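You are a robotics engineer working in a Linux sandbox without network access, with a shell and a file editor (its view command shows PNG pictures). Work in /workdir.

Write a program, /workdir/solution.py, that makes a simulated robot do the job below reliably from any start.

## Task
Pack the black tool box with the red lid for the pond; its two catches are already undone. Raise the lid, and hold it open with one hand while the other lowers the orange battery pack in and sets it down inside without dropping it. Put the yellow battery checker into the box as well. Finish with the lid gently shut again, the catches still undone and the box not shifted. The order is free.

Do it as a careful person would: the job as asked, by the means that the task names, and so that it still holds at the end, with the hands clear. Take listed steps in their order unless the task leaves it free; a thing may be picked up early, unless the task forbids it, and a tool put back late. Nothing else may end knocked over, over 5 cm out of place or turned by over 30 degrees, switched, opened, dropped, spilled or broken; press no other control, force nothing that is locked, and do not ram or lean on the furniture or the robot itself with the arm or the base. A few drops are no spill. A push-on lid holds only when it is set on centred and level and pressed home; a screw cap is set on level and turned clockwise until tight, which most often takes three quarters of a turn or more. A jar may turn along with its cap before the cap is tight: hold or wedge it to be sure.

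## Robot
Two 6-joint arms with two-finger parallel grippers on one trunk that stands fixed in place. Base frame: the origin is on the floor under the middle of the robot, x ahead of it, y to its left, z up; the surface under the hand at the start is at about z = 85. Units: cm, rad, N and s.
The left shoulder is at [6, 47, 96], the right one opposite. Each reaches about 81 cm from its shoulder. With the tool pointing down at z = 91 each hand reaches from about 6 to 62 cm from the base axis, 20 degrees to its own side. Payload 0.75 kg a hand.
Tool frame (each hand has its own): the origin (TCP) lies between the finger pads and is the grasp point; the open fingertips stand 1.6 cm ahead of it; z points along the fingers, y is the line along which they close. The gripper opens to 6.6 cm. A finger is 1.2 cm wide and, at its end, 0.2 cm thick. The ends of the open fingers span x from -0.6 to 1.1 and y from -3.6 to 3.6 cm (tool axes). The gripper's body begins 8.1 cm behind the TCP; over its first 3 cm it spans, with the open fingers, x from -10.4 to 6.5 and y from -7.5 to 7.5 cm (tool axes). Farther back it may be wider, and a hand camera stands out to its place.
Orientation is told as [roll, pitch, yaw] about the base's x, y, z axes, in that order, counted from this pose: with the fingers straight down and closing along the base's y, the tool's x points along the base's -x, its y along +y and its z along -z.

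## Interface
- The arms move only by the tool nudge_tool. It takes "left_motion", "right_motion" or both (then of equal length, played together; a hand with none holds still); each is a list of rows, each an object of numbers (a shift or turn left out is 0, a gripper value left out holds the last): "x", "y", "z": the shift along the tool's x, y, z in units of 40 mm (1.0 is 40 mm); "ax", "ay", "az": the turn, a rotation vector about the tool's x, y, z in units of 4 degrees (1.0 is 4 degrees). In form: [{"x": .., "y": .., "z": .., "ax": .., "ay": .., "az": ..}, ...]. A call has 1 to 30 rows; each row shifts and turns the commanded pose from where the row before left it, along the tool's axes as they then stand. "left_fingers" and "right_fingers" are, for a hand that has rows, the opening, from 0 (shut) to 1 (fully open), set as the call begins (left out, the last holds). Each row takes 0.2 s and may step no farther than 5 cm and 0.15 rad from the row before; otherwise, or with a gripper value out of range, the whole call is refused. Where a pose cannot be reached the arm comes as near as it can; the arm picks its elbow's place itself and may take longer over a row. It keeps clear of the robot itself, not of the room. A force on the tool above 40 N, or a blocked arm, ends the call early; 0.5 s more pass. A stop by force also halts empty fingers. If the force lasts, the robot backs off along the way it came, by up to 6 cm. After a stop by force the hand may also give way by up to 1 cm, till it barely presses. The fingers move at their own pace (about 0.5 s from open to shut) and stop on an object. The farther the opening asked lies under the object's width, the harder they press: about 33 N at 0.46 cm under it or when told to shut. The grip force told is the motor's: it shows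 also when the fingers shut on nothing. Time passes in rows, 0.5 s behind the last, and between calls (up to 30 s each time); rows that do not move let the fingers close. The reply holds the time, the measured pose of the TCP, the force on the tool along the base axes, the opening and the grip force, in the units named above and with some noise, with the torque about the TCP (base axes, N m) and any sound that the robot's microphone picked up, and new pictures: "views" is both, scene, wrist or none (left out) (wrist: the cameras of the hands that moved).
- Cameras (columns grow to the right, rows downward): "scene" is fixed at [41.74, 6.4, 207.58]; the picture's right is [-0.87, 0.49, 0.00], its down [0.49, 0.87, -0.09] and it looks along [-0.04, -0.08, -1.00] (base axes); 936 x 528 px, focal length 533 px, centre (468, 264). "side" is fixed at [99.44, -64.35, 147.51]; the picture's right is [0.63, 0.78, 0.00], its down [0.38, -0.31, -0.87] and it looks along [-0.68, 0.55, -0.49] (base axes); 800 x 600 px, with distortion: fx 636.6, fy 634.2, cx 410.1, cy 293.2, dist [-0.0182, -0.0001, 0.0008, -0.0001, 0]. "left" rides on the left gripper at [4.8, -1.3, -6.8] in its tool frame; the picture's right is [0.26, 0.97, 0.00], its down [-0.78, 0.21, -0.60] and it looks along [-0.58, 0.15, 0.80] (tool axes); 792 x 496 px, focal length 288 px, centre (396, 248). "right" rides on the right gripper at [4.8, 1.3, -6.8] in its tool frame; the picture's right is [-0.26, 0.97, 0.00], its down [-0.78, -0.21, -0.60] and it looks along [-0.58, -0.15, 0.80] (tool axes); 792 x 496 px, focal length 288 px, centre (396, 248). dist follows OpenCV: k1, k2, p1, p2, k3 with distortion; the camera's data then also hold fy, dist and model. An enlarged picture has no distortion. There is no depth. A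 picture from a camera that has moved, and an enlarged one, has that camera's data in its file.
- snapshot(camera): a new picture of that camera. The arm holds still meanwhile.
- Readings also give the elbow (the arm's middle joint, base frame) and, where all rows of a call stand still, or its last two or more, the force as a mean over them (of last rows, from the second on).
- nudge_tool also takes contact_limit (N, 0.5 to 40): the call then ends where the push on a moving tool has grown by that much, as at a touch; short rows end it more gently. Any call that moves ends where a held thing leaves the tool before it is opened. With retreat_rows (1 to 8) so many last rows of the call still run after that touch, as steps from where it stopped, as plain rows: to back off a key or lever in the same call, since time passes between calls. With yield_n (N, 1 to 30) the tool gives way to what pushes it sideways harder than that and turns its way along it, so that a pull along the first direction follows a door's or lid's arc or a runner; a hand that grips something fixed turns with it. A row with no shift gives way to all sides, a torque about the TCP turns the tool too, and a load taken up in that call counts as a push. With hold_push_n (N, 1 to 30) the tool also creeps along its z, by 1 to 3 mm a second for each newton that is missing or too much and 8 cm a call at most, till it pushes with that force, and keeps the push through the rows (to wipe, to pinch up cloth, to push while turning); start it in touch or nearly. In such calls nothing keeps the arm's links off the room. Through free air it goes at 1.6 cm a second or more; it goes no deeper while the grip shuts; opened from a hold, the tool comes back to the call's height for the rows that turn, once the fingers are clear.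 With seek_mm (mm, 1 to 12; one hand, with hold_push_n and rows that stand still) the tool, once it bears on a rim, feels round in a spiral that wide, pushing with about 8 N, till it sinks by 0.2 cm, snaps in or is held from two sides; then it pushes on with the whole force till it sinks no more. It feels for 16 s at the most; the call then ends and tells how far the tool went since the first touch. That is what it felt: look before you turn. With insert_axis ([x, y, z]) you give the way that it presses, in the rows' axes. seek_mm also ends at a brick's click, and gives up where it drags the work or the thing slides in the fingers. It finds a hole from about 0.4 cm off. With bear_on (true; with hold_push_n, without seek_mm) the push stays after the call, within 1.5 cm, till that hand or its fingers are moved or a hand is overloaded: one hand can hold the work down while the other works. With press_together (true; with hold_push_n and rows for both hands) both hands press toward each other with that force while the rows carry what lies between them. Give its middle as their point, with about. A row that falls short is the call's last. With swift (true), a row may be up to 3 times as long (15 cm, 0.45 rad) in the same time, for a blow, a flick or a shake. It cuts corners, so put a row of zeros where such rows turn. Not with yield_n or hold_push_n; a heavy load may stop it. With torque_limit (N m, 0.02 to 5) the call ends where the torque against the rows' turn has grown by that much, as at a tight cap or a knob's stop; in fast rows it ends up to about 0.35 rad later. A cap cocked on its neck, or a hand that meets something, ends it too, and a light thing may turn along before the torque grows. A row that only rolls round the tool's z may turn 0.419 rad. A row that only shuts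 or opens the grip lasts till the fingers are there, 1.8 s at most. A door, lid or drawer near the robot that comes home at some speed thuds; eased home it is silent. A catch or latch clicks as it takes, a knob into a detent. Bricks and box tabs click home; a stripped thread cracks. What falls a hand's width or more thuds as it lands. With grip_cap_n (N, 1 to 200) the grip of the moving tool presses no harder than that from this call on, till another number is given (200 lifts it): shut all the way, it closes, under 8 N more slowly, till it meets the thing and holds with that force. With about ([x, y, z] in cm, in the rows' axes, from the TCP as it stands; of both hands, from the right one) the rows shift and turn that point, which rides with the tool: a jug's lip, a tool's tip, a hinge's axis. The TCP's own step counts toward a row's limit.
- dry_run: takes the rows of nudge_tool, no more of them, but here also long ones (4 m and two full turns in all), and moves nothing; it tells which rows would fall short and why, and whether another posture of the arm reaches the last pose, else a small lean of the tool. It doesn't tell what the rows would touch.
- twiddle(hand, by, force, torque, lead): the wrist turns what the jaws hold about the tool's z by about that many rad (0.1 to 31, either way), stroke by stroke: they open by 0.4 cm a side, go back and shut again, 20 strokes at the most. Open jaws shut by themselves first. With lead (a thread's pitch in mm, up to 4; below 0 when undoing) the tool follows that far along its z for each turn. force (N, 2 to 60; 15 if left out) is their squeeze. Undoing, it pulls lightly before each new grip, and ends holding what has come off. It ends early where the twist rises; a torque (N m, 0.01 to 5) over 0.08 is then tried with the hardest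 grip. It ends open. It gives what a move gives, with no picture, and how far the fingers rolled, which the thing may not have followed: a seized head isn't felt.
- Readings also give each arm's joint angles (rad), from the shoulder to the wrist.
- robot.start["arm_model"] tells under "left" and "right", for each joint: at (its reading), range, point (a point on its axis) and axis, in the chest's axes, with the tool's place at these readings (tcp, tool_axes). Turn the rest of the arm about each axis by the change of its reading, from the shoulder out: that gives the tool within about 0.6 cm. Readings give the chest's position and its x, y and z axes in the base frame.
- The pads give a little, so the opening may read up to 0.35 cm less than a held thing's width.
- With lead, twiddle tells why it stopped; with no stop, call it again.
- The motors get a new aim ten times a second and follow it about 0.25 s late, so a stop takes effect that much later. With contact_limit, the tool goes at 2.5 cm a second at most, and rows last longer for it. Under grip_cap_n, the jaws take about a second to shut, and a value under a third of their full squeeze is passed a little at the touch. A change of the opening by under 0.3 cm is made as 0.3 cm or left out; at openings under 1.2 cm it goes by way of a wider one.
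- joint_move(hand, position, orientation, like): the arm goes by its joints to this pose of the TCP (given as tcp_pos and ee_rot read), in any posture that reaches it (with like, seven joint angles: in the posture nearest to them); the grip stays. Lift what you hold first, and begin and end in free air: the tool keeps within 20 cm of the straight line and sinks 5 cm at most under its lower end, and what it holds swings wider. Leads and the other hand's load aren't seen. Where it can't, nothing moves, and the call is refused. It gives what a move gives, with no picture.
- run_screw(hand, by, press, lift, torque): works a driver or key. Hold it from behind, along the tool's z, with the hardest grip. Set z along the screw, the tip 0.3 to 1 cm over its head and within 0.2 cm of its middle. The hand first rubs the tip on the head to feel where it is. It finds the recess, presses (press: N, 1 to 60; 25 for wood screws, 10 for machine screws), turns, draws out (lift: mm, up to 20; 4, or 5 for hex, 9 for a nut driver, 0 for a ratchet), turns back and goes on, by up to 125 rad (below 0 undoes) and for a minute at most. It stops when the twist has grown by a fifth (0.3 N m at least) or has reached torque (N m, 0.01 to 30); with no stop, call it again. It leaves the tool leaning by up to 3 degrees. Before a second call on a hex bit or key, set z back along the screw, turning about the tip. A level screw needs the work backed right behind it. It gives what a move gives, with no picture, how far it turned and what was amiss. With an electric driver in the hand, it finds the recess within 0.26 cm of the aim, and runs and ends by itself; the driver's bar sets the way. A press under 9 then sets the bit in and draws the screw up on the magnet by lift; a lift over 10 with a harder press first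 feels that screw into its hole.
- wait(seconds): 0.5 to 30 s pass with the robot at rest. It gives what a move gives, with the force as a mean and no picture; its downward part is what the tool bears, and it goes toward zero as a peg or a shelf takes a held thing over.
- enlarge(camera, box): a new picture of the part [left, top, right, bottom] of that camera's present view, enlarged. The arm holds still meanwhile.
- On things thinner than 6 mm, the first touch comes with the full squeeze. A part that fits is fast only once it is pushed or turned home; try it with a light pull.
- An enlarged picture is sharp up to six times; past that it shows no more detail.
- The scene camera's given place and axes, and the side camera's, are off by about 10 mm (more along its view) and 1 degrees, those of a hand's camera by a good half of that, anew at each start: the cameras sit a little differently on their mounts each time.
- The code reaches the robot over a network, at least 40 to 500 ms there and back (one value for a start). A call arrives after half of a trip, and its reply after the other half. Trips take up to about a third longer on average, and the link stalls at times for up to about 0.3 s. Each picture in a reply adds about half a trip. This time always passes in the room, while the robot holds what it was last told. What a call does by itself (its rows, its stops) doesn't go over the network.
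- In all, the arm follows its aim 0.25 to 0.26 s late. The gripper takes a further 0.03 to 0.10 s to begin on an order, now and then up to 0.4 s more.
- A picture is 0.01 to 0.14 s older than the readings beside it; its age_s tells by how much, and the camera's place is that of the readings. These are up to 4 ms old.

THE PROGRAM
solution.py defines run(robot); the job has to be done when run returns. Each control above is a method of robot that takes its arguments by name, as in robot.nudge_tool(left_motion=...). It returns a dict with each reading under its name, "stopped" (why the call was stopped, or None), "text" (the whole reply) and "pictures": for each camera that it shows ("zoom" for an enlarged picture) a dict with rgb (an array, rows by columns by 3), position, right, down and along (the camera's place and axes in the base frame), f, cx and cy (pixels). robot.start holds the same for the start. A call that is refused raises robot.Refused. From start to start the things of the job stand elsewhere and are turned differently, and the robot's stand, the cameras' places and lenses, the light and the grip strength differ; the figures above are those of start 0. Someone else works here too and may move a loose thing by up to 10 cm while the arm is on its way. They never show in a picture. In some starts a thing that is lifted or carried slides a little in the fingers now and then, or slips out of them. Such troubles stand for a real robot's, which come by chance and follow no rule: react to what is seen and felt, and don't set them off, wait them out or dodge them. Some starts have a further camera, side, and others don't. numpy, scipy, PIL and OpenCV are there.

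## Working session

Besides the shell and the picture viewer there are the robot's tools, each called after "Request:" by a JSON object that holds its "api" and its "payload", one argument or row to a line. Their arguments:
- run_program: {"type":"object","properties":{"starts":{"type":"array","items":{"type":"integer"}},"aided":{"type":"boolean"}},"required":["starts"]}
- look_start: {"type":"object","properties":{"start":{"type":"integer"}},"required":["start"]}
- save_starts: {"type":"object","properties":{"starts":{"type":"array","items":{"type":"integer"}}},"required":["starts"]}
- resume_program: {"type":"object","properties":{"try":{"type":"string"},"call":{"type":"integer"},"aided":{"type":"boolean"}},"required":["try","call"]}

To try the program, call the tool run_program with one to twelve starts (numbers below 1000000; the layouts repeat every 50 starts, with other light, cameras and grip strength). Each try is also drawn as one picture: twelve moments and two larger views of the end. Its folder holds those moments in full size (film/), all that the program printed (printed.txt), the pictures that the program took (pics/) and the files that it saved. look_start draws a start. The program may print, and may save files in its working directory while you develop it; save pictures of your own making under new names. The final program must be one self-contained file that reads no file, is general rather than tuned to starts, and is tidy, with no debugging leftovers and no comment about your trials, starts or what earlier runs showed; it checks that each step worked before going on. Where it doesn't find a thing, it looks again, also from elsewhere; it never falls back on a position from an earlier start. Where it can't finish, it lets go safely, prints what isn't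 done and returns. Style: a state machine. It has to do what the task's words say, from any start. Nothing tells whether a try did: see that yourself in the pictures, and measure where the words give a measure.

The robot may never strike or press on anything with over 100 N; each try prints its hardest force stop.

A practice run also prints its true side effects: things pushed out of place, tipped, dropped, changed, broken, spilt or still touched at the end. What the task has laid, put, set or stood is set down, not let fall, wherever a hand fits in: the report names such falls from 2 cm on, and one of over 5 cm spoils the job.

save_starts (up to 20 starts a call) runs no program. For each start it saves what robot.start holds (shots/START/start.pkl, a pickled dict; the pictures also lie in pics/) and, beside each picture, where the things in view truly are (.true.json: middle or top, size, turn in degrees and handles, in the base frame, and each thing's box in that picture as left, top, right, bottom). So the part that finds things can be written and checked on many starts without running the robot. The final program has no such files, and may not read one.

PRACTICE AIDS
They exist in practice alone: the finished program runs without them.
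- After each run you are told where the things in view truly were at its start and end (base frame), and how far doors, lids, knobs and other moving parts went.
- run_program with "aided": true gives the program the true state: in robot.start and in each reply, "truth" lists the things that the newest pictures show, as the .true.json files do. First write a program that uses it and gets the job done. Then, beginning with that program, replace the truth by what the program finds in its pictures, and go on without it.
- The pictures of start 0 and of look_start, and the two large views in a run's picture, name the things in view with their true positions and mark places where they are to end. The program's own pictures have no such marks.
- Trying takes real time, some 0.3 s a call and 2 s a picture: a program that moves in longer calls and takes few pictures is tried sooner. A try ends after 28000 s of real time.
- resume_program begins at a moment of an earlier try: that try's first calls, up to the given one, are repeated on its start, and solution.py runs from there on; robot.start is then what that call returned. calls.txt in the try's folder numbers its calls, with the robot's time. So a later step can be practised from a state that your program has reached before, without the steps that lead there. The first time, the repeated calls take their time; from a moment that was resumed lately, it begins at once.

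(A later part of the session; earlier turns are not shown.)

```bash
cd /workdir/dev && cat p1_geom.py p2_shapes.py p3_vision.py
```

```text
import copy
from collections import namedtuple

import cv2
import numpy as np
from scipy.ndimage import map_coordinates
from scipy.sparse import csr_matrix
from scipy.sparse.csgraph import dijkstra
from scipy.spatial.transform import Rotation

# ---------------------------------------------------------------- geometry (cm, rad)

BENCH_Z = 85.0


def rot(axis, angle):
    """Rotation matrices about the x (0), y (1) or z (2) axis."""
    angle = np.asarray(angle, float)
    i, j = (axis + 1) % 3, (axis + 2) % 3
    m = np.zeros(angle.shape + (3, 3))
    m[..., axis, axis] = 1
    m[..., i, i] = m[..., j, j] = np.cos(angle)
    m[..., j, i] = np.sin(angle)
    m[..., i, j] = -np.sin(angle)
    return m


def frame(r=np.eye(3), p=(0, 0, 0)):
    """4 x 4 poses from rotations and positions."""
    r, p = np.asarray(r, float), np.asarray(p, float)
    t = np.zeros(np.broadcast_shapes(r.shape[:-2], p.shape[:-1]) + (4, 4))
    t[..., :3, :3], t[..., :3, 3], t[..., 3, 3] = r, p, 1
    return t


def shift(x=0.0, y=0.0, z=0.0):
    return frame(p=np.stack(np.broadcast_arrays(x, y, z), -1))


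def inv(t):
    r = np.swapaxes(t[..., :3, :3], -1, -2)
    return frame(r, -(r @ t[..., :3, 3:])[..., 0])


def apply(t, points):
    """Points (n x 3) carried by one pose or by many."""
    return points @ np.swapaxes(t[..., :3, :3], -1, -2) + t[..., None, :3, 3]


def twist(v):
    """The pose with rotation vector v[:3] and position v[3:6]."""
    return frame(Rotation.from_rotvec(v[:3]).as_matrix(), v[3:6])


def untwist(t):
    return np.concatenate([Rotation.from_matrix(t[:3, :3]).as_rotvec(), t[:3, 3]])


def blend(a, b, s):
    """The pose a part s of the way from a to b."""
    return a @ twist(s * untwist(inv(a) @ b))


def gap(a, b):
    """Distance and angle between two poses."""
    v = untwist(inv(a) @ b)
    return np.linalg.norm(v[3:]), np.linalg.norm(v[:3])


def wrap(angle, period=2 * np.pi):
    return (angle + period / 2) % period - period / 2


def yaw_of(t):
    return np.arctan2(t[..., 1, 0], t[..., 0, 0])


def on_bench(x, y, yaw):
    return frame(rot(2, yaw), np.stack(np.broadcast_arrays(x, y, BENCH_Z), -1))


def pointing(heading, dip, roll=0.0):
    """Tool axes with the fingers toward heading, dip under the level, closing level at roll 0."""
    return rot(2, heading) @ rot(1, np.pi / 2 + np.asarray(dip)) @ rot(2, roll)


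class Kinematics:
    """One arm. Angles: waist, shoulder, elbow, forearm roll, wrist pitch, wrist roll."""

    UPPER, FORE, HAND, CRANK = 30.59, 30.0, 20.0, 0.196
    LOW = np.array([-3.0, -1.7, 0.75, -2.95, -1.75, -2.95])
    HIGH = np.array([3.0, 1.15, 2.75, 2.95, 2.1, 2.95])

    def __init__(self, start, hand):
        model = start["arm_model"][hand]
        self.shoulder = np.add(start["chest position"], model["point"][1])
        sign = np.sign(model["axis"][0][2])
        self.signs = np.array([sign, 1, 1, sign, 1, sign])

    def from_readings(self, angles):
        return np.delete(np.array(angles, float), 2) * self.signs

    def to_readings(self, q):
        return np.insert(q * self.signs, 2, 0).tolist()

    def chain(self, q):
        """Elbow, wrist and tool pose at the angles q."""
        waist = rot(2, q[..., 0])
        elbow = self.shoulder + self.UPPER * (waist @ rot(1, q[..., 1] + self.CRANK))[..., 2]
        fore = waist @ rot(1, q[..., 1] + q[..., 2])
        wrist = elbow + self.FORE * fore[..., 2]
        r = fore @ rot(2, q[..., 3]) @ rot(1, q[..., 4]) @ rot(2, q[..., 5])
        return elbow, wrist, frame(r, wrist + self.HAND * r[..., 2])

    def forward(self, q):
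        return self.chain(q)[2]

    def inverse(self, t, bend=1):
        """Angles for tool poses; bend is the sign of the wrist pitch. Out of reach, the elbow is straight."""
        d = t[..., :3, 3] - self.HAND * t[..., :3, 2] - self.shoulder
        a, b = self.UPPER, self.FORE
        waist = np.arctan2(d[..., 1], d[..., 0])
        fold = np.arccos(np.clip(((d ** 2).sum(-1) - a * a - b * b) / (2 * a * b), -1, 1))
        upper = (np.arctan2(np.hypot(d[..., 0], d[..., 1]), d[..., 2])
                 - np.arctan2(b * np.sin(fold), a + b * np.cos(fold)))
        m = np.swapaxes(rot(2, waist) @ rot(1, upper + fold), -1, -2) @ t[..., :3, :3]
        return np.stack([waist, upper - self.CRANK, fold + self.CRANK,
                         np.arctan2(bend * m[..., 1, 2], bend * m[..., 0, 2]),
                         bend * np.arccos(np.clip(m[..., 2, 2], -1, 1)),
                         np.arctan2(bend * m[..., 2, 1], -bend * m[..., 2, 0])], -1)

    def slack(self, q):
        """How far the angles are from the joints' ends and from a straight wrist."""
        return np.minimum(np.minimum(q - self.LOW, self.HIGH - q).min(-1), np.abs(q[..., 4]) - 0.3)


# ---------------------------------------------------------------- shapes
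# Box frame: origin on the bench under the box's middle, x toward the catches, y along the hinge.

HALF_DEPTH, HALF_LENGTH, RIM, LID_TOP = 10.2, 20.0, 12.35, 18.15
WALL, FLOOR = 0.5, 0.4
HINGE = np.array([-10.55, 0.0, 12.4])
LIP_FRONT, LIP_UNDER, LIP_HALF = 11.75, 12.75, 3.5
BAR_HALF, BAR_TOP = 7.15, 21.25


def span(x0, x1, y0, y1, z0, z1):
    return np.array([[x0, y0, z0], [x1, y1, z1]], float)


BODY = span(-HALF_DEPTH, HALF_DEPTH, -HALF_LENGTH, HALF_LENGTH, 0, RIM)
LID = span(-HALF_DEPTH, HALF_DEPTH, -HALF_LENGTH, HALF_LENGTH, RIM + 0.05, LID_TOP)
LIP = span(HALF_DEPTH - 0.3, LIP_FRONT, -LIP_HALF, LIP_HALF, LIP_UNDER, LIP_UNDER + 0.9)
BAR = span(-0.88, 0.88, -BAR_HALF, BAR_HALF, BAR_TOP - 1.0, BAR_TOP)
POSTS = [span(-0.92, 0.92, y, y + 0.95, LID_TOP, BAR_TOP - 1.0) for y in (-7.2, 6.25)]
KEEPERS = [span(HALF_DEPTH - 0.3, 11.6, y, y + 3.4, 12.5, 13.5) for y in (-12.9, 9.5)]
CATCHES = [span(HALF_DEPTH, 16.2, y, y + 4.4, 7.0, 10.6) for y in (-13.4, 9.0)]
UPPER_WALLS = [span(x, x + WALL, -HALF_LENGTH, HALF_LENGTH, 6, RIM) for x in (-HALF_DEPTH, HALF_DEPTH - WALL)] + [
    span(-HALF_DEPTH, HALF_DEPTH, y, y + WALL, 6, RIM) for y in (-HALF_LENGTH, HALF_LENGTH - WALL)]
LID_FRONT = span(HALF_DEPTH - 0.3, LIP_FRONT, -13, 13, 12.5, 13.7)
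HANDLE = span(-0.9, 0.9, -7.2, 7.2, LID_TOP, BAR_TOP)

FULL_OPENING, TIP = 6.6, 1.6
# Balls (x, y, z, radius) that cover a finger, counted from its pad, and the rest of the hand.
FINGER = np.array([[0.2, 0.1, 1.1, 0.55], [0.2, 0.35, 0.0, 0.95], [-0.4, 0.75, -1.7, 1.0], [0.8, 0.75, -1.7, 1.0],
                   [-1.2, 1.2, -3.7, 1.3], [1.4, 1.2, -3.7, 1.3], [-1.1, 1.3, -5.7, 1.3], [1.3, 1.3, -5.7, 1.3]])
PALM = np.array([[x, y, -8.4, 1.9] for x in (-1, 1) for y in (-6, -2, 2, 6)]
                + [[5.3, 0, -7.8, 2.0], [-8.4, 0, -10.8, 3.1], [-5, 0, -12, 1.8],
                   [-1, 0, -12, 3.2], [0, 0, -16, 3.2], [0, 0, -20, 3.7]])


def lid_swing(angle):
    """What opening the lid by this angle does to points in the box frame."""
    return frame(p=HINGE) @ frame(rot(1, -np.asarray(angle, float))) @ frame(p=-HINGE)


FINGERS_FROM = len(PALM) + 12


def hand_balls(kin, q, width):
    """Centres and radii of balls that cover the palm, the forearm (8), the upper arm (4) and the fingers."""
    elbow, wrist, tool = kin.chain(q)
    s = np.linspace(0, 0.88, 8)[:, None]
    fore = elbow[..., None, :] * (1 - s) + wrist[..., None, :] * s
    s = np.linspace(0.2, 0.85, 4)[:, None]
    upper = kin.shoulder * (1 - s) + elbow[..., None, :] * s
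    finger = FINGER + [0, width / 2, 0, 0]
    fingers = np.vstack([finger, finger * [1, -1, 1, 1]])
    centres = np.concatenate([apply(tool, PALM[:, :3]), fore, upper, apply(tool, fingers[:, :3])], -2)
    return centres, np.concatenate([PALM[:, 3], [4.5, 3.5], np.full(6, 3.3), np.full(4, 4.5), fingers[:, 3]])


# ---------------------------------------------------------------- seeing

class View:
    """A picture with its camera; free marks the pixels that the hand's own fingers don't cover."""

    def __init__(self, picture):
        self.rgb = picture["rgb"].astype(np.float32)
        self.f, self.centre = picture["f"], np.array([picture["cx"], picture["cy"]]) - 0.5
        u, _, v = np.linalg.svd(np.column_stack([picture["right"], picture["down"], picture["along"]]))
        self.pose = frame(u @ v, picture["position"])
        self.free = np.ones(self.rgb.shape[:2], np.uint8)

    def project(self, points):
        """Pixels of points given in the camera's frame."""
        return self.centre + self.f * points[..., :2] / np.maximum(points[..., 2:], 0.2)

    def project_edges(self, pose, points, normals):
        """Pixels of a model's edge points, the normals' directions there, and which lie before the camera."""
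        seen = apply(pose, points)
        pixels = self.project(seen)
        out = self.project(apply(pose, points + 0.01 * normals)) - pixels
        return pixels, out / (np.linalg.norm(out, axis=-1, keepdims=True) + 1e-12), seen[..., 2] > 2

    def on_level(self, pixels, z, pose):
        """Where the rays through pixels meet the level z when the camera has this pose."""
        rays = np.column_stack([(np.atleast_2d(pixels) - self.centre) / self.f,
                                np.ones(np.size(pixels) // 2)]) @ pose[:3, :3].T
        return pose[:3, 3] + rays * ((z - pose[2, 3]) / np.minimum(rays[:, 2:], -1e-3))

    def sample(self, image, pixels, order=1):
        return map_coordinates(image, [pixels[..., 1], pixels[..., 0]], order=order, cval=0)

    def outline(self, points):
        return cv2.convexHull(np.clip(self.project(points), -2e4, 2e4).round().astype(np.int32))

    def cover(self, points):
        """Mark the convex body with these corners (camera frame) as in the way."""
        cv2.fillConvexPoly(self.free, self.outline(points), 0)

    def cover_rays(self, blocked):
        """Mark the pixels as in the way for whose rays (unit vectors, camera frame) blocked is true."""
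        height, width = self.free.shape
        pixels = np.indices((height // 3, width // 3))[::-1].reshape(2, -1).T * 3 + 1
        rays = np.column_stack([(pixels - self.centre) / self.f, np.ones(len(pixels))])
        hit = blocked(rays / np.linalg.norm(rays, axis=1, keepdims=True)).reshape(height // 3, -1)
        self.free = self.free & ~cv2.resize(hit.astype(np.uint8), (width, height), interpolation=cv2.INTER_NEAREST)

    def cover_balls(self, centres, radii):
        tangents = np.sqrt(np.maximum((centres ** 2).sum(1) - radii ** 2, 0))
        self.cover_rays(lambda rays: (rays @ centres.T > tangents).any(1))

    def cover_block(self, pose, block):
        self.cover_rays(lambda rays: np.isfinite(ray_hits(block, inv(pose)[:3, 3], rays @ pose[:3, :3])))

    def smooth(self, sigma=0.8):
        return cv2.GaussianBlur(self.rgb, (0, 0), sigma).transpose(2, 0, 1)


def redness(view):
    r, g, b = view.smooth()
    return np.minimum(r - 2 * g + b, 1.5 * (r - b)) / (r + g + b + 90)


def corners(block):
    return np.array([[x, y, z] for x in block[:, 0] for y in block[:, 1] for z in block[:, 2]])


def ray_hits(block, eye, rays):
    """The part of each ray's length at which it enters the block, or infinity."""
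    t = (block[:, None] - eye) / np.where(np.abs(rays) < 1e-9, 1e-9, rays)
    near, far = t.min(0).max(1), t.max(0).min(1)
    return np.where((near < far) & (near > 0), near, np.inf)


def block_outline(block, radius, eye, step, flat_foot=False):
    """Points on the outline of a rounded block as seen from eye, and the outward normals there."""
    points, normals = [np.zeros((0, 3))], [np.zeros((0, 3))]
    for axis, (a, b) in enumerate([(1, 2), (0, 2), (0, 1)]):
        low, high = block[0, axis] + radius + 0.1, block[1, axis] - radius - 0.1
        along = np.linspace(low, high, max(3, int((high - low) / step)))
        for i, j in ((0, 0), (0, 1), (1, 0), (1, 1)):
            r = 0.05 if flat_foot and b == 2 and j == 0 else radius
            core, n = np.zeros(3), np.zeros(3)
            core[a], core[b] = block[i, a] + r * (1 - 2 * i), block[j, b] + r * (1 - 2 * j)
            n[a], n[b] = eye[b] - core[b], core[a] - eye[a]
            n *= np.sign(n[a] * (2 * i - 1)) / np.linalg.norm(n)
            if n[b] * (2 * j - 1) > 0:
                points.append(core + r * n + along[:, None] * np.eye(3)[axis])
                normals.append(np.tile(n, (len(along), 1)))
    return np.vstack(points), np.vstack(normals)


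# Block, rounding, sampling step, whether it is red.
LID_PARTS = [(LID, 0.65, 0.8, True), (LIP, 0.2, 0.3, True), (BAR, 0.3, 0.5, False)] + [
    (post, 0.15, 0.3, False) for post in POSTS]


def lid_edges(eye):
    """Borders of the lid's red as seen from eye (lid frame): points, and normals that lead out of the red."""
    blocks = [part[0] for part in LID_PARTS] + KEEPERS
    colours = np.array([part[3] for part in LID_PARTS] + [2, 2])
    fine = np.clip(np.linalg.norm(np.maximum(np.abs(eye - LID.mean(0)) - (LID[1] - LID[0]) / 2, 0)) / 20, 0.45, 1)
    points, normals = [], []
    for k, (block, radius, step, red) in enumerate(LID_PARTS):
        p, n = block_outline(block, radius, eye, fine * step, flat_foot=k == 0)
        others = [i for i in range(len(blocks)) if i != k]
        beside = np.array([ray_hits(blocks[i], eye, p + 0.25 * n - eye) for i in others])
        before = np.array([ray_hits(blocks[i], eye, p - 0.15 * n - eye) for i in others]).min(0)
        backdrop = np.where(np.isfinite(beside.min(0)), colours[others][beside.argmin(0)], 0)
        seen = (backdrop == (not red)) & (before > 1 - 0.4 / np.linalg.norm(p - eye, axis=1))
        points.append(p[seen])
        normals.append(n[seen] * (1 if red else -1))
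    return np.vstack(points), np.vstack(normals)


def find_steps(view, image, pixels, directions, reach, least):
    """Along each direction, the place near the pixel where the image falls most steeply."""
    s = np.linspace(-reach, reach, 2 * int(min(2 * reach, 30)) + 1)
    track = pixels[:, None] + s[:, None] * directions[:, None]
    wide = max(1.5, s[1] - s[0]) * directions[:, None]
    fall = view.sample(image, track - wide) - view.sample(image, track + wide)
    free = np.minimum(view.sample(view.free, track - wide, 0), view.sample(view.free, track + wide, 0))
    score = fall * free * (1 - 0.4 * (s / reach) ** 2)
    rows, k = np.arange(len(pixels)), np.clip(score.argmax(1), 1, len(s) - 2)
    left, mid, right = fall[rows, k - 1], fall[rows, k], fall[rows, k + 1]
    fine = np.clip((left - right) / np.minimum(2 * (left - 2 * mid + right), -1e-6), -0.5, 0.5)
    found = (score[rows, k] > least) & (mid >= np.maximum(left, right) - 0.1 * least)
    return s[k] + fine * (s[1] - s[0]), found, free[:, len(s) // 2] > 0


class Fit:
    """Fits a model's edges to a picture, near the pose guess (camera frame). x is the twist from
    there, with the covariance prior before and cov after; share is the part of the edges that agree."""

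    def __init__(self, view, image, edges, guess, prior, x, reaches, least):
        weights = np.linalg.inv(prior)
        self.x, self.cov, self.count, self.share = np.array(x, float), prior, 0, 0.0
        for reach in reaches:
            pose = guess @ twist(self.x)
            points, normals = edges(inv(pose)[:3, 3])
            pixels, out, ahead = view.project_edges(pose, points, normals)
            offset, found, free = find_steps(view, image, pixels, out, reach, least)
            found &= free & ahead
            if found.sum() < 8:
                self.count, self.share = 0, 0.0
                break
            slope = np.stack([((view.project(apply(guess @ twist(self.x + d), points)) - pixels) * out).sum(1)[found]
                              for d in 1e-4 * np.eye(6)], 1) / 1e-4
            offset, step = offset[found], np.zeros(6)
            noise = 0.5 + 0.12 * reach
            for scale in (4, 3, 2, 1.5, 1, 1):
                trust = (1 + ((offset - slope @ step) / (scale * noise)) ** 2) ** -1.5 / (6 * noise ** 2)
                self.cov = np.linalg.inv((slope.T * trust) @ slope + weights)
                step = self.cov @ ((slope.T * trust) @ offset - weights @ self.x)
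            self.x += step
            self.count = int((np.abs(offset - slope @ step) < 2.5 * noise).sum())
            self.share = self.count / (free & ahead).sum()
        self.pose = guess @ twist(self.x)


def search(view, image, edges, guess, prior, least, tries=500):
    """The best fit, begun from the poses among many likely ones that show most contrast along the edges."""
    points, normals = edges(inv(guess)[:3, 3])
    xs = np.random.default_rng(0).multivariate_normal(np.zeros(6), 1.5 * prior, tries, method="eigh")
    xs[0] = 0
    poses = guess @ frame(Rotation.from_rotvec(xs[:, :3]).as_matrix(), xs[:, 3:])
    pixels, out, ahead = view.project_edges(poses, points, normals)
    if not ahead[0].any():
        return Fit(view, image, edges, guess, prior, xs[0], [3], least)
    scatter = np.median(np.abs(((pixels - pixels[0]) * out[0]).sum(-1))[:, ahead[0]])
    wide = float(np.clip(0.8 * scatter, 3, 16))
    soft = cv2.GaussianBlur(image, (0, 0), wide / 2)
    fall = view.sample(soft, pixels - wide * out) - view.sample(soft, pixels + wide * out)
    free = view.sample(view.free, pixels - wide * out, 0) * view.sample(view.free, pixels + wide * out, 0)
    score = (np.tanh(fall / (3 * least)) * free * ahead).sum(1)
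    reaches = [max(3.0, k * wide) for k in (1.8, 1.2, 0.8, 0.5, 0.3)] + [3.0]
    fits = [Fit(view, image, edges, guess, prior, xs[k], reaches, least) for k in [0, *np.argsort(-score)[:3]]]
    return max(fits, key=lambda f: f.count - 0.5 * f.x @ np.linalg.solve(prior, f.x))


# A finger's outline as its hand's camera sees it: two ends of each edge, and roughly its outer side.
FINGER_EDGES = [([0.8, 0.21, 1.59], [1.58, 1.64, -2.04], [1, 1, 0.6], 22),
                ([-0.18, -0.02, 1.59], [-1.51, 0.34, -2.25], [-1, -1, 0.3], 22),
                ([0.7, -0.01, 1.65], [-0.15, -0.02, 1.61], [0, -0.3, 1], 8)]


def finger_edges(width):
    def edges(eye):
        points, normals = [], []
        for mirror in ([1, 1, 1], [1, -1, 1]):
            for a, b, side, count in FINGER_EDGES:
                p = (np.linspace(a, b, count + 1)[1:] + [0, width / 2, 0]) * mirror
                n = np.cross(p[-1] - p[0], p - eye)
                n *= (np.sign(n @ np.multiply(side, mirror)) / np.linalg.norm(n, axis=1))[:, None]
                points.append(p)
                normals.append(n)
        return np.vstack(points), np.vstack(normals)
    return edges


def finger_hulls(width, margin=0.15):
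    """Corners of two convex bodies that hold the fingers."""
    levels = [(1.65 + margin, -0.3, 0.85, 0.0, 0.25), (-3.9, -2.2, 2.2, 0.3, 2.5), (-6.5, -2.2, 2.7, 0.3, 2.7)]
    one = np.array([[x, y + width / 2, z] for z, x0, x1, y0, y1 in levels
                    for x in (x0 - margin, x1 + margin) for y in (y0 - margin, y1 + margin)])
    return one, one * [1, -1, 1]


def darkness(view):
    return -np.sqrt(view.smooth().mean(0) + 10)



def tints(view):
    """The logarithms of red over green and of green over blue."""
    r, g, b = view.smooth() + 14
    return np.log(r / g), np.log(g / b)


def orangeness(view):
    u, v = tints(view)
    return np.minimum.reduce([u + v, 6 * u - 1.9 * v, 5 * v - 1.6 * u])


def yellowness(view):
    u, v = tints(view)
    return 2 * (v - 1.3 * np.abs(u)) + 0.2


def blobs(mask, close, thinnest):
    """The convex outlines and the areas of a mask's patches, with gaps closed, holes filled and thin parts cut off."""
    def contours(m):
        return cv2.findContours(m, cv2.RETR_EXTERNAL, cv2.CHAIN_APPROX_SIMPLE)[0]

    mask = cv2.morphologyEx(mask.astype(np.uint8), cv2.MORPH_CLOSE, np.ones((close, close), np.uint8))
    cv2.drawContours(mask, contours(mask), -1, 1, -1)
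    mask = cv2.morphologyEx(mask, cv2.MORPH_OPEN, cv2.getStructuringElement(cv2.MORPH_ELLIPSE, (thinnest, thinnest)))
    return [(cv2.convexHull(c)[:, 0].astype(float), cv2.contourArea(c)) for c in contours(mask) if cv2.contourArea(c) > 15]


def find_boxes(view, camera):
    """Places and turns of the red patches that match the shut lid, the best first. They may be turned end for end."""
    red, found = redness(view), []
    thinnest = 2 * int(3 * view.f / (camera[2, 3] - BENCH_Z - LID_TOP)) + 1
    for level in (0.03, 0.05, 0.08, 0.12, 0.17):
        for hull, area in blobs(red > level, 5, min(thinnest, 41)):
            outline = view.on_level(hull, BENCH_Z + LID_TOP - 2, camera)[:, :2].astype(np.float32)
            middle, sides, turn = cv2.minAreaRect(outline)
            error = (abs(max(sides) - 2 * HALF_LENGTH - 0.6) + abs(min(sides) - 2 * HALF_DEPTH - 1.5)
                     + 10 * (1 - area / cv2.contourArea(hull.astype(np.float32))))
            if error < 8:
                found.append((error, [*middle, np.radians(turn + 90 * (sides[0] > sides[1]))]))
    return [place for _, place in sorted(found)]


def standing_block(size):
    return span(-size[0] / 2, size[0] / 2, -size[1] / 2, size[1] / 2, 0, size[2])


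def block_edges(size):
    return lambda eye: block_outline(standing_block(size), 0.45, eye, 0.25)


def match_block(view, camera, hull, size, z):
    """How well a block that stands at the height z can fill a patch's outline (0 to 1), and its place and turn."""
    shape, cells = corners(standing_block(size - 0.25)), np.indices((64, 64))[::-1].transpose(1, 2, 0)
    pitch = 2.5 * np.ptp(hull, axis=0).max() / 64
    corner = (hull.min(0) + hull.max(0)) / 2 - 32 * pitch
    visible = view.sample(view.free, corner + pitch * cells, 0) > 0

    def fill(pixels):
        outline = cv2.convexHull(np.clip(16 * (pixels - corner) / pitch, -2e4, 2e4).round().astype(np.int32))
        return cv2.fillConvexPoly(np.zeros((64, 64), np.uint8), outline, 1, shift=4) > 0

    def middle(mask):
        return view.on_level(corner + pitch * cells[mask].mean(0), z + size[2] / 2, camera)[0]

    patch, best = fill(hull) & visible, (0.0, None)
    for yaw in np.arange(18 * patch.any()) * np.pi / 18:
        place = middle(patch)
        for _ in range(4):
            whole = fill(view.project(apply(inv(camera) @ frame(rot(2, yaw), [*place[:2], z]), shape)))
            mask = whole & visible
            if not mask.any():
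                break
            match = (mask & patch).sum() / ((mask | patch).sum() + 0.3 * (whole & ~visible).sum())
            best = max(best, (match, [*place[:2], yaw]), key=lambda b: b[0])
            place += middle(patch) - middle(mask)
    return best


def frontness(view, pose):
    """How much more the catches stand out at the box's front than at its back; pose is the box's, in the camera's frame."""
    x, y = np.meshgrid(np.linspace(12.2, 15.2, 6), [-0.8, 0, 0.8])
    patch = np.column_stack([x.ravel(), y.ravel(), 9.4 - 0.33 * (x.ravel() - 10.5)])
    u, v = tints(view)
    colours, eye, signs = [3 * u, 3 * v, np.log(view.smooth().mean(0) + 20)], inv(pose)[:3, 3], []
    for face in (1, -1):
        contrasts = []
        for end in (-11.2, 11.2):
            points = (patch * [face, 1, 1] + np.outer([end, end - 4.5, end + 4.5], [0, 1, 0])[:, None]).reshape(-1, 3)
            pixels = view.project(apply(pose, points))
            hidden = ray_hits(span(-10.7, 10.7, -20, 20, 0, LID_TOP), eye, points - eye) < 1
            seen = ((view.sample(view.free, pixels, 0) > 0) & ~hidden).reshape(3, -1).all(0)
            if seen.sum() >= 6:
                means = np.array([view.sample(c, pixels).reshape(3, -1)[:, seen].mean(1) for c in colours]).T
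                contrasts.append(min(0.8, np.linalg.norm(means[1:] - means[0], axis=1).min()))
        signs.append(sum(c - 0.2 for c in contrasts))
    return signs[0] - signs[1]


def clutter_map(view, camera, known):
    """A function that tells how far points are, seen from above, from all that isn't bare bench
    or one of the known bodies (their corners, base frame)."""
    u, v = tints(view)
    wood = (u > 0.02) & (u < 0.4) & (v > 0.06) & (u < 2.2 * v) & (view.smooth().mean(0) > 45)
    wood = (wood | (view.smooth()[:2].min(0) > 225)).astype(np.uint8)
    for body in known:
        cv2.fillConvexPoly(wood, view.outline(apply(inv(camera), body)), 1)
    size = np.array([120, 200])
    origin = np.array([-20, -100])
    cells = np.indices(size).transpose(1, 2, 0) + origin
    pixels = view.project(apply(inv(camera), np.dstack([cells, np.full(size, BENCH_Z)])))
    bare = cv2.morphologyEx(cv2.medianBlur(view.sample(wood, pixels, 0), 3), cv2.MORPH_CLOSE, np.ones((3, 3), np.uint8))
    distance = cv2.distanceTransform(bare, cv2.DIST_L2, 5) - 0.5

    def clutter(points):
        cell = np.clip(np.rint(points[..., :2] - origin).astype(int), 0, size - 1)
        return distance[cell[..., 0], cell[..., 1]]
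    return clutter
```

```bash
cd /workdir/dev && cat p4_belief.py p5_arm.py
```

```text
# ---------------------------------------------------------------- what is known, and how well

SLOTS = {"box": [30, 30, 3], "station": [30, 30, 3], "lid": [1e-4], "pack": [30, 30, 3], "checker": [30, 30, 3],
         "scene": [0.013, 0.013, 0.013, 0.8, 0.8, 1.8]}
for _hand in ("left", "right"):
    SLOTS[_hand + " offsets"] = [0.018, 0.014, 0.014, 0.04, 0.035, 0.05]
    SLOTS[_hand + " play"] = [0.004, 0.006, 0.005, 0.007, 0.007, 0.009]
    SLOTS[_hand + " mount"] = [0.007, 0.007, 0.007, 0.35, 0.35, 0.6]


class Belief:
    """A Kalman filter over the things' places and the errors of the cameras and the joints' readings."""

    def __init__(self):
        ends = np.cumsum([len(spread) for spread in SLOTS.values()])
        self.slot = {name: slice(end - len(SLOTS[name]), end) for name, end in zip(SLOTS, ends)}
        self.x = np.zeros(ends[-1])
        self.cov = np.diag(np.concatenate(list(SLOTS.values())) ** 2)

    def __getitem__(self, name):
        return self.x[self.slot[name]]

    def restart(self, name, value, spread):
        """Forget one entry and take it to be value, give or take spread."""
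        k = self.slot[name]
        self.x[k] = value
        self.cov[k, :] = self.cov[:, k] = 0
        self.cov[k, k] = np.diag(np.square(spread))

    def loosen(self, name, spread):
        """Allow that an entry has changed by about this much."""
        k = self.slot[name]
        self.cov[k, k] += np.diag(np.square(spread))

    def loosen_jointly(self, **changes):
        """Allow that some entries have changed together, by about this much either way."""
        change = np.zeros(len(self.x))
        for name, value in changes.items():
            change[self.slot[name]] = value
        self.cov = self.cov + np.outer(change, change)

    def copy(self, source, name):
        a, b = self.slot[source], self.slot[name]
        self.x[b] = self.x[a]
        self.cov[b, :] = self.cov[a, :]
        self.cov[:, b] = self.cov[:, a]

    def fade(self, name, keep):
        """Let an entry drift back toward zero; keep is the part of it that stays."""
        k = self.slot[name]
        self.x[k] *= keep
        self.cov[k, :] *= keep[:, None]
        self.cov[:, k] *= keep
        self.cov[k, k] += np.diag((1 - keep ** 2) * np.square(SLOTS[name]))

    def place(self, name):
        """Pose of a thing's frame."""
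        if name == "lid":
            return self.place("box") @ lid_swing(self["lid"][0])
        return on_bench(*self[name])

    def spread_of(self, pose_of):
        """pose_of(), its derivative by the entries, and its covariance."""
        pose, saved = pose_of(), self.x
        moved = []
        for d in 1e-5 * np.eye(len(saved)):
            self.x = saved + d
            moved.append(pose_of())
        self.x = saved
        steps = inv(pose) @ np.array(moved)
        slope = np.hstack([Rotation.from_matrix(steps[:, :3, :3]).as_rotvec(), steps[:, :3, 3]]).T / 1e-5
        return pose, slope, slope @ self.cov @ slope.T + np.diag([1e-6] * 3 + [1e-3] * 3)

    def observe(self, view, image, edges, pose_of, least, share, count=25, loose=(0,) * 6):
        """Fit a model whose pose in the camera's frame is pose_of(), give or take the twist loose.
        Learn from the fit if it is good."""
        guess, slope, prior = self.spread_of(pose_of)
        prior += np.diag(np.square(loose))
        fit = search(view, image, edges, guess, prior, least)
        fit.good = fit.share >= share and fit.count >= count and fit.x @ np.linalg.solve(prior, fit.x) < 40
        if fit.good:
            gain = self.cov @ slope.T @ np.linalg.inv(prior)
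            self.x = self.x + gain @ fit.x
            self.x = self.x + gain @ untwist(inv(pose_of()) @ fit.pose)
            self.cov = self.cov - gain @ (prior - fit.cov) @ gain.T
        return fit


# ---------------------------------------------------------------- moving

class Trouble(Exception):
    """A step didn't work."""


def read_pose(reply, hand):
    roll, pitch, yaw = reply[hand + "_ee_rot"]
    return frame(rot(2, yaw) @ rot(1, pitch) @ rot(0, roll) @ np.diag([-1.0, 1, -1]), reply[hand + "_tcp_pos"])


class Arm:
    """One arm, steered in true angles: its readings plus the errors that the belief holds."""

    FRICTION = np.radians([0.15, 0.8, 0.42, 0.1, 0.25, 0.15])

    def __init__(self, robot, belief, hand):
        self.robot, self.belief, self.hand = robot, belief, hand
        self.kin = Kinematics(robot.start, hand)
        self.side = np.sign(self.kin.shoulder[1])
        self.readings, self.heard_thud = self.kin.from_readings(robot.start[hand + "_joint angles"]), False
        self.take(robot.start)
        self.mount = inv(read_pose(robot.start, hand)) @ View(robot.start["pictures"][hand]).pose
        self.rest()
        self.home = self.readings.copy()
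        self.load, self.trail = None, []

    def take(self, reply):
        before, self.readings = self.readings, self.kin.from_readings(reply[self.hand + "_joint angles"])
        self.measured, self.width = read_pose(reply, self.hand), reply[self.hand + "_width"]
        self.heard_thud |= "thud" in reply.get("text", "")
        self.belief.fade(self.hand + " play", np.full(6, np.exp(-np.abs(self.readings - before).max() / 0.8)))

    def rest(self):
        """Take the command to be where the arm stands."""
        self.command, self.aim = self.measured, self.readings
        self.lead, self.drag = np.zeros(6), np.zeros(6)

    def check_command(self):
        """In free air, an arm that stands far off its aim has had its command changed; take that over."""
        length, turn = gap(self.kin.forward(self.aim), self.measured)
        if length > 0.9 or turn > 0.022:
            self.aim, self.lead = self.readings, np.zeros(6)
            self.command = self.kin.forward(self.aim + self.FRICTION * self.drag)

    def error(self):
        return self.belief[self.hand + " offsets"] + self.belief[self.hand + " play"]

    @property
    def q(self):
        return self.readings + self.error()

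    @property
    def pose(self):
        return self.kin.forward(self.q)

    def angles_for(self, poses):
        return self.kin.inverse(poses, np.sign(self.readings[4]))

    def balls(self):
        return hand_balls(self.kin, self.q, self.width)

    def eye(self):
        """The camera's pose in the tool's frame."""
        return self.mount @ twist(self.belief[self.hand + " mount"])

    def camera(self, view):
        """The true pose of the camera when it took this picture."""
        return self.kin.forward(view.readings + self.error()) @ self.eye()

    def look(self, picture=None):
        view = View(picture or self.robot.snapshot(camera=self.hand)["pictures"][self.hand])
        view.readings = self.angles_for(view.pose @ inv(self.mount))
        view.camera = lambda: self.camera(view)
        for hull in finger_hulls(self.width):
            view.cover(apply(inv(self.eye()), hull))
        return view

    def send(self, poses, step, pause=0, fingers=None, **options):
        """Command the poses in rows of at most step cm."""
        rows, ends, last = [], [], self.command
        for pose in poses:
            length, turn = gap(last, pose)
            count, first = max(1, int(np.ceil(max(length / step, turn / min(0.13, 0.06 * step))))), last
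            for k in range(1, count + 1):
                end = blend(first, pose, k / count)
                v = untwist(inv(last) @ end)
                rows.append(dict(zip(("ax", "ay", "az", "x", "y", "z"),
                                     map(float, np.concatenate([np.degrees(v[:3]), v[3:]]) / 4))))
                ends.append(last := end)
        rows, ends = rows + [{}] * pause, ends + [last] * pause
        if fingers is not None:
            options[self.hand + "_fingers"] = float(np.clip(fingers / FULL_OPENING, 0, 1))
        for k in range(0, len(rows), 30):
            reply = self.robot.nudge_tool(**{self.hand + "_motion": rows[k:k + 30]}, **options)
            self.take(reply)
            self.command = ends[min(k + 30, len(ends)) - 1]
            length, turn = gap(self.command, self.measured)
            if "out of reach" in reply["text"]:
                place = self.command if "short by 0.0 cm" in reply["text"] else self.measured
                self.command = frame(self.measured[:3, :3], place[:3, 3])
            if reply["stopped"] or length > 7 or turn > 0.25:
                self.rest()
                raise Trouble(reply["stopped"] or f"the {self.hand} arm fell short")

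    def follow(self, path, step=3.0, **options):
        """Go along true angles, leading each joint by its friction in the direction that it moves."""
        commands = []
        for aim in np.asarray(path) - self.error() + self.lead:
            self.drag, self.aim = np.clip(self.drag + (aim - self.aim) / 0.0015, -1, 1), aim
            commands.append(aim + self.FRICTION * self.drag)
        self.send(self.kin.forward(np.array(commands)), step, **options)

    def catch_up(self, q, gain=1.0):
        """Lead the joints by what they lag behind the true angles q."""
        self.lead = np.clip(self.lead + gain * (q - self.q), -0.06, 0.06)

    def settle(self, q, within=0.15, tries=5):
        """Take up the joints' lag until the tool stands at the true angles q."""
        for _ in range(tries):
            length, turn = gap(self.pose, self.kin.forward(q))
            if length < within and turn < 0.02:
                break
            self.catch_up(q)
            self.follow([q], pause=1)

    def glide(self, pose, step=1.0, within=0.15, tries=5):
        """Go straight to a true pose, and note in the trail where from."""
        first = self.pose
        self.trail.append(first)
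        length, turn = gap(first, pose)
        count = int(max(length / step, turn / 0.06)) + 1
        path = self.angles_for(np.array([blend(first, pose, k / count) for k in range(1, count + 1)]))
        self.follow(path, 1.3 * step)
        self.settle(path[-1], within, tries)

    def flip_wrist(self):
        """Bend the wrist the other way, which only a move by the joints can do."""
        q = self.readings * [1, 1, 1, 1, -1, 1]
        pose = self.kin.forward(q)
        turn = Rotation.from_matrix(pose[:3, :3] @ np.diag([-1, 1, -1])).as_euler("xyz")
        self.take(self.robot.joint_move(hand=self.hand, position=pose[:3, 3].tolist(), orientation=turn.tolist(),
                                        like=self.kin.to_readings(q)))
        self.rest()
        if self.readings[4] * q[4] < 0:
            raise Trouble(f"the {self.hand} wrist didn't turn over")

    def retreat(self):
        """Go back along the trail."""
        trail, self.trail = self.trail, []
        for pose in reversed(trail):
            self.glide(pose, 1.2, 0.7)
            self.trail = []

    def grip(self, opening):
        self.send([], 1, pause=4, fingers=opening)
```

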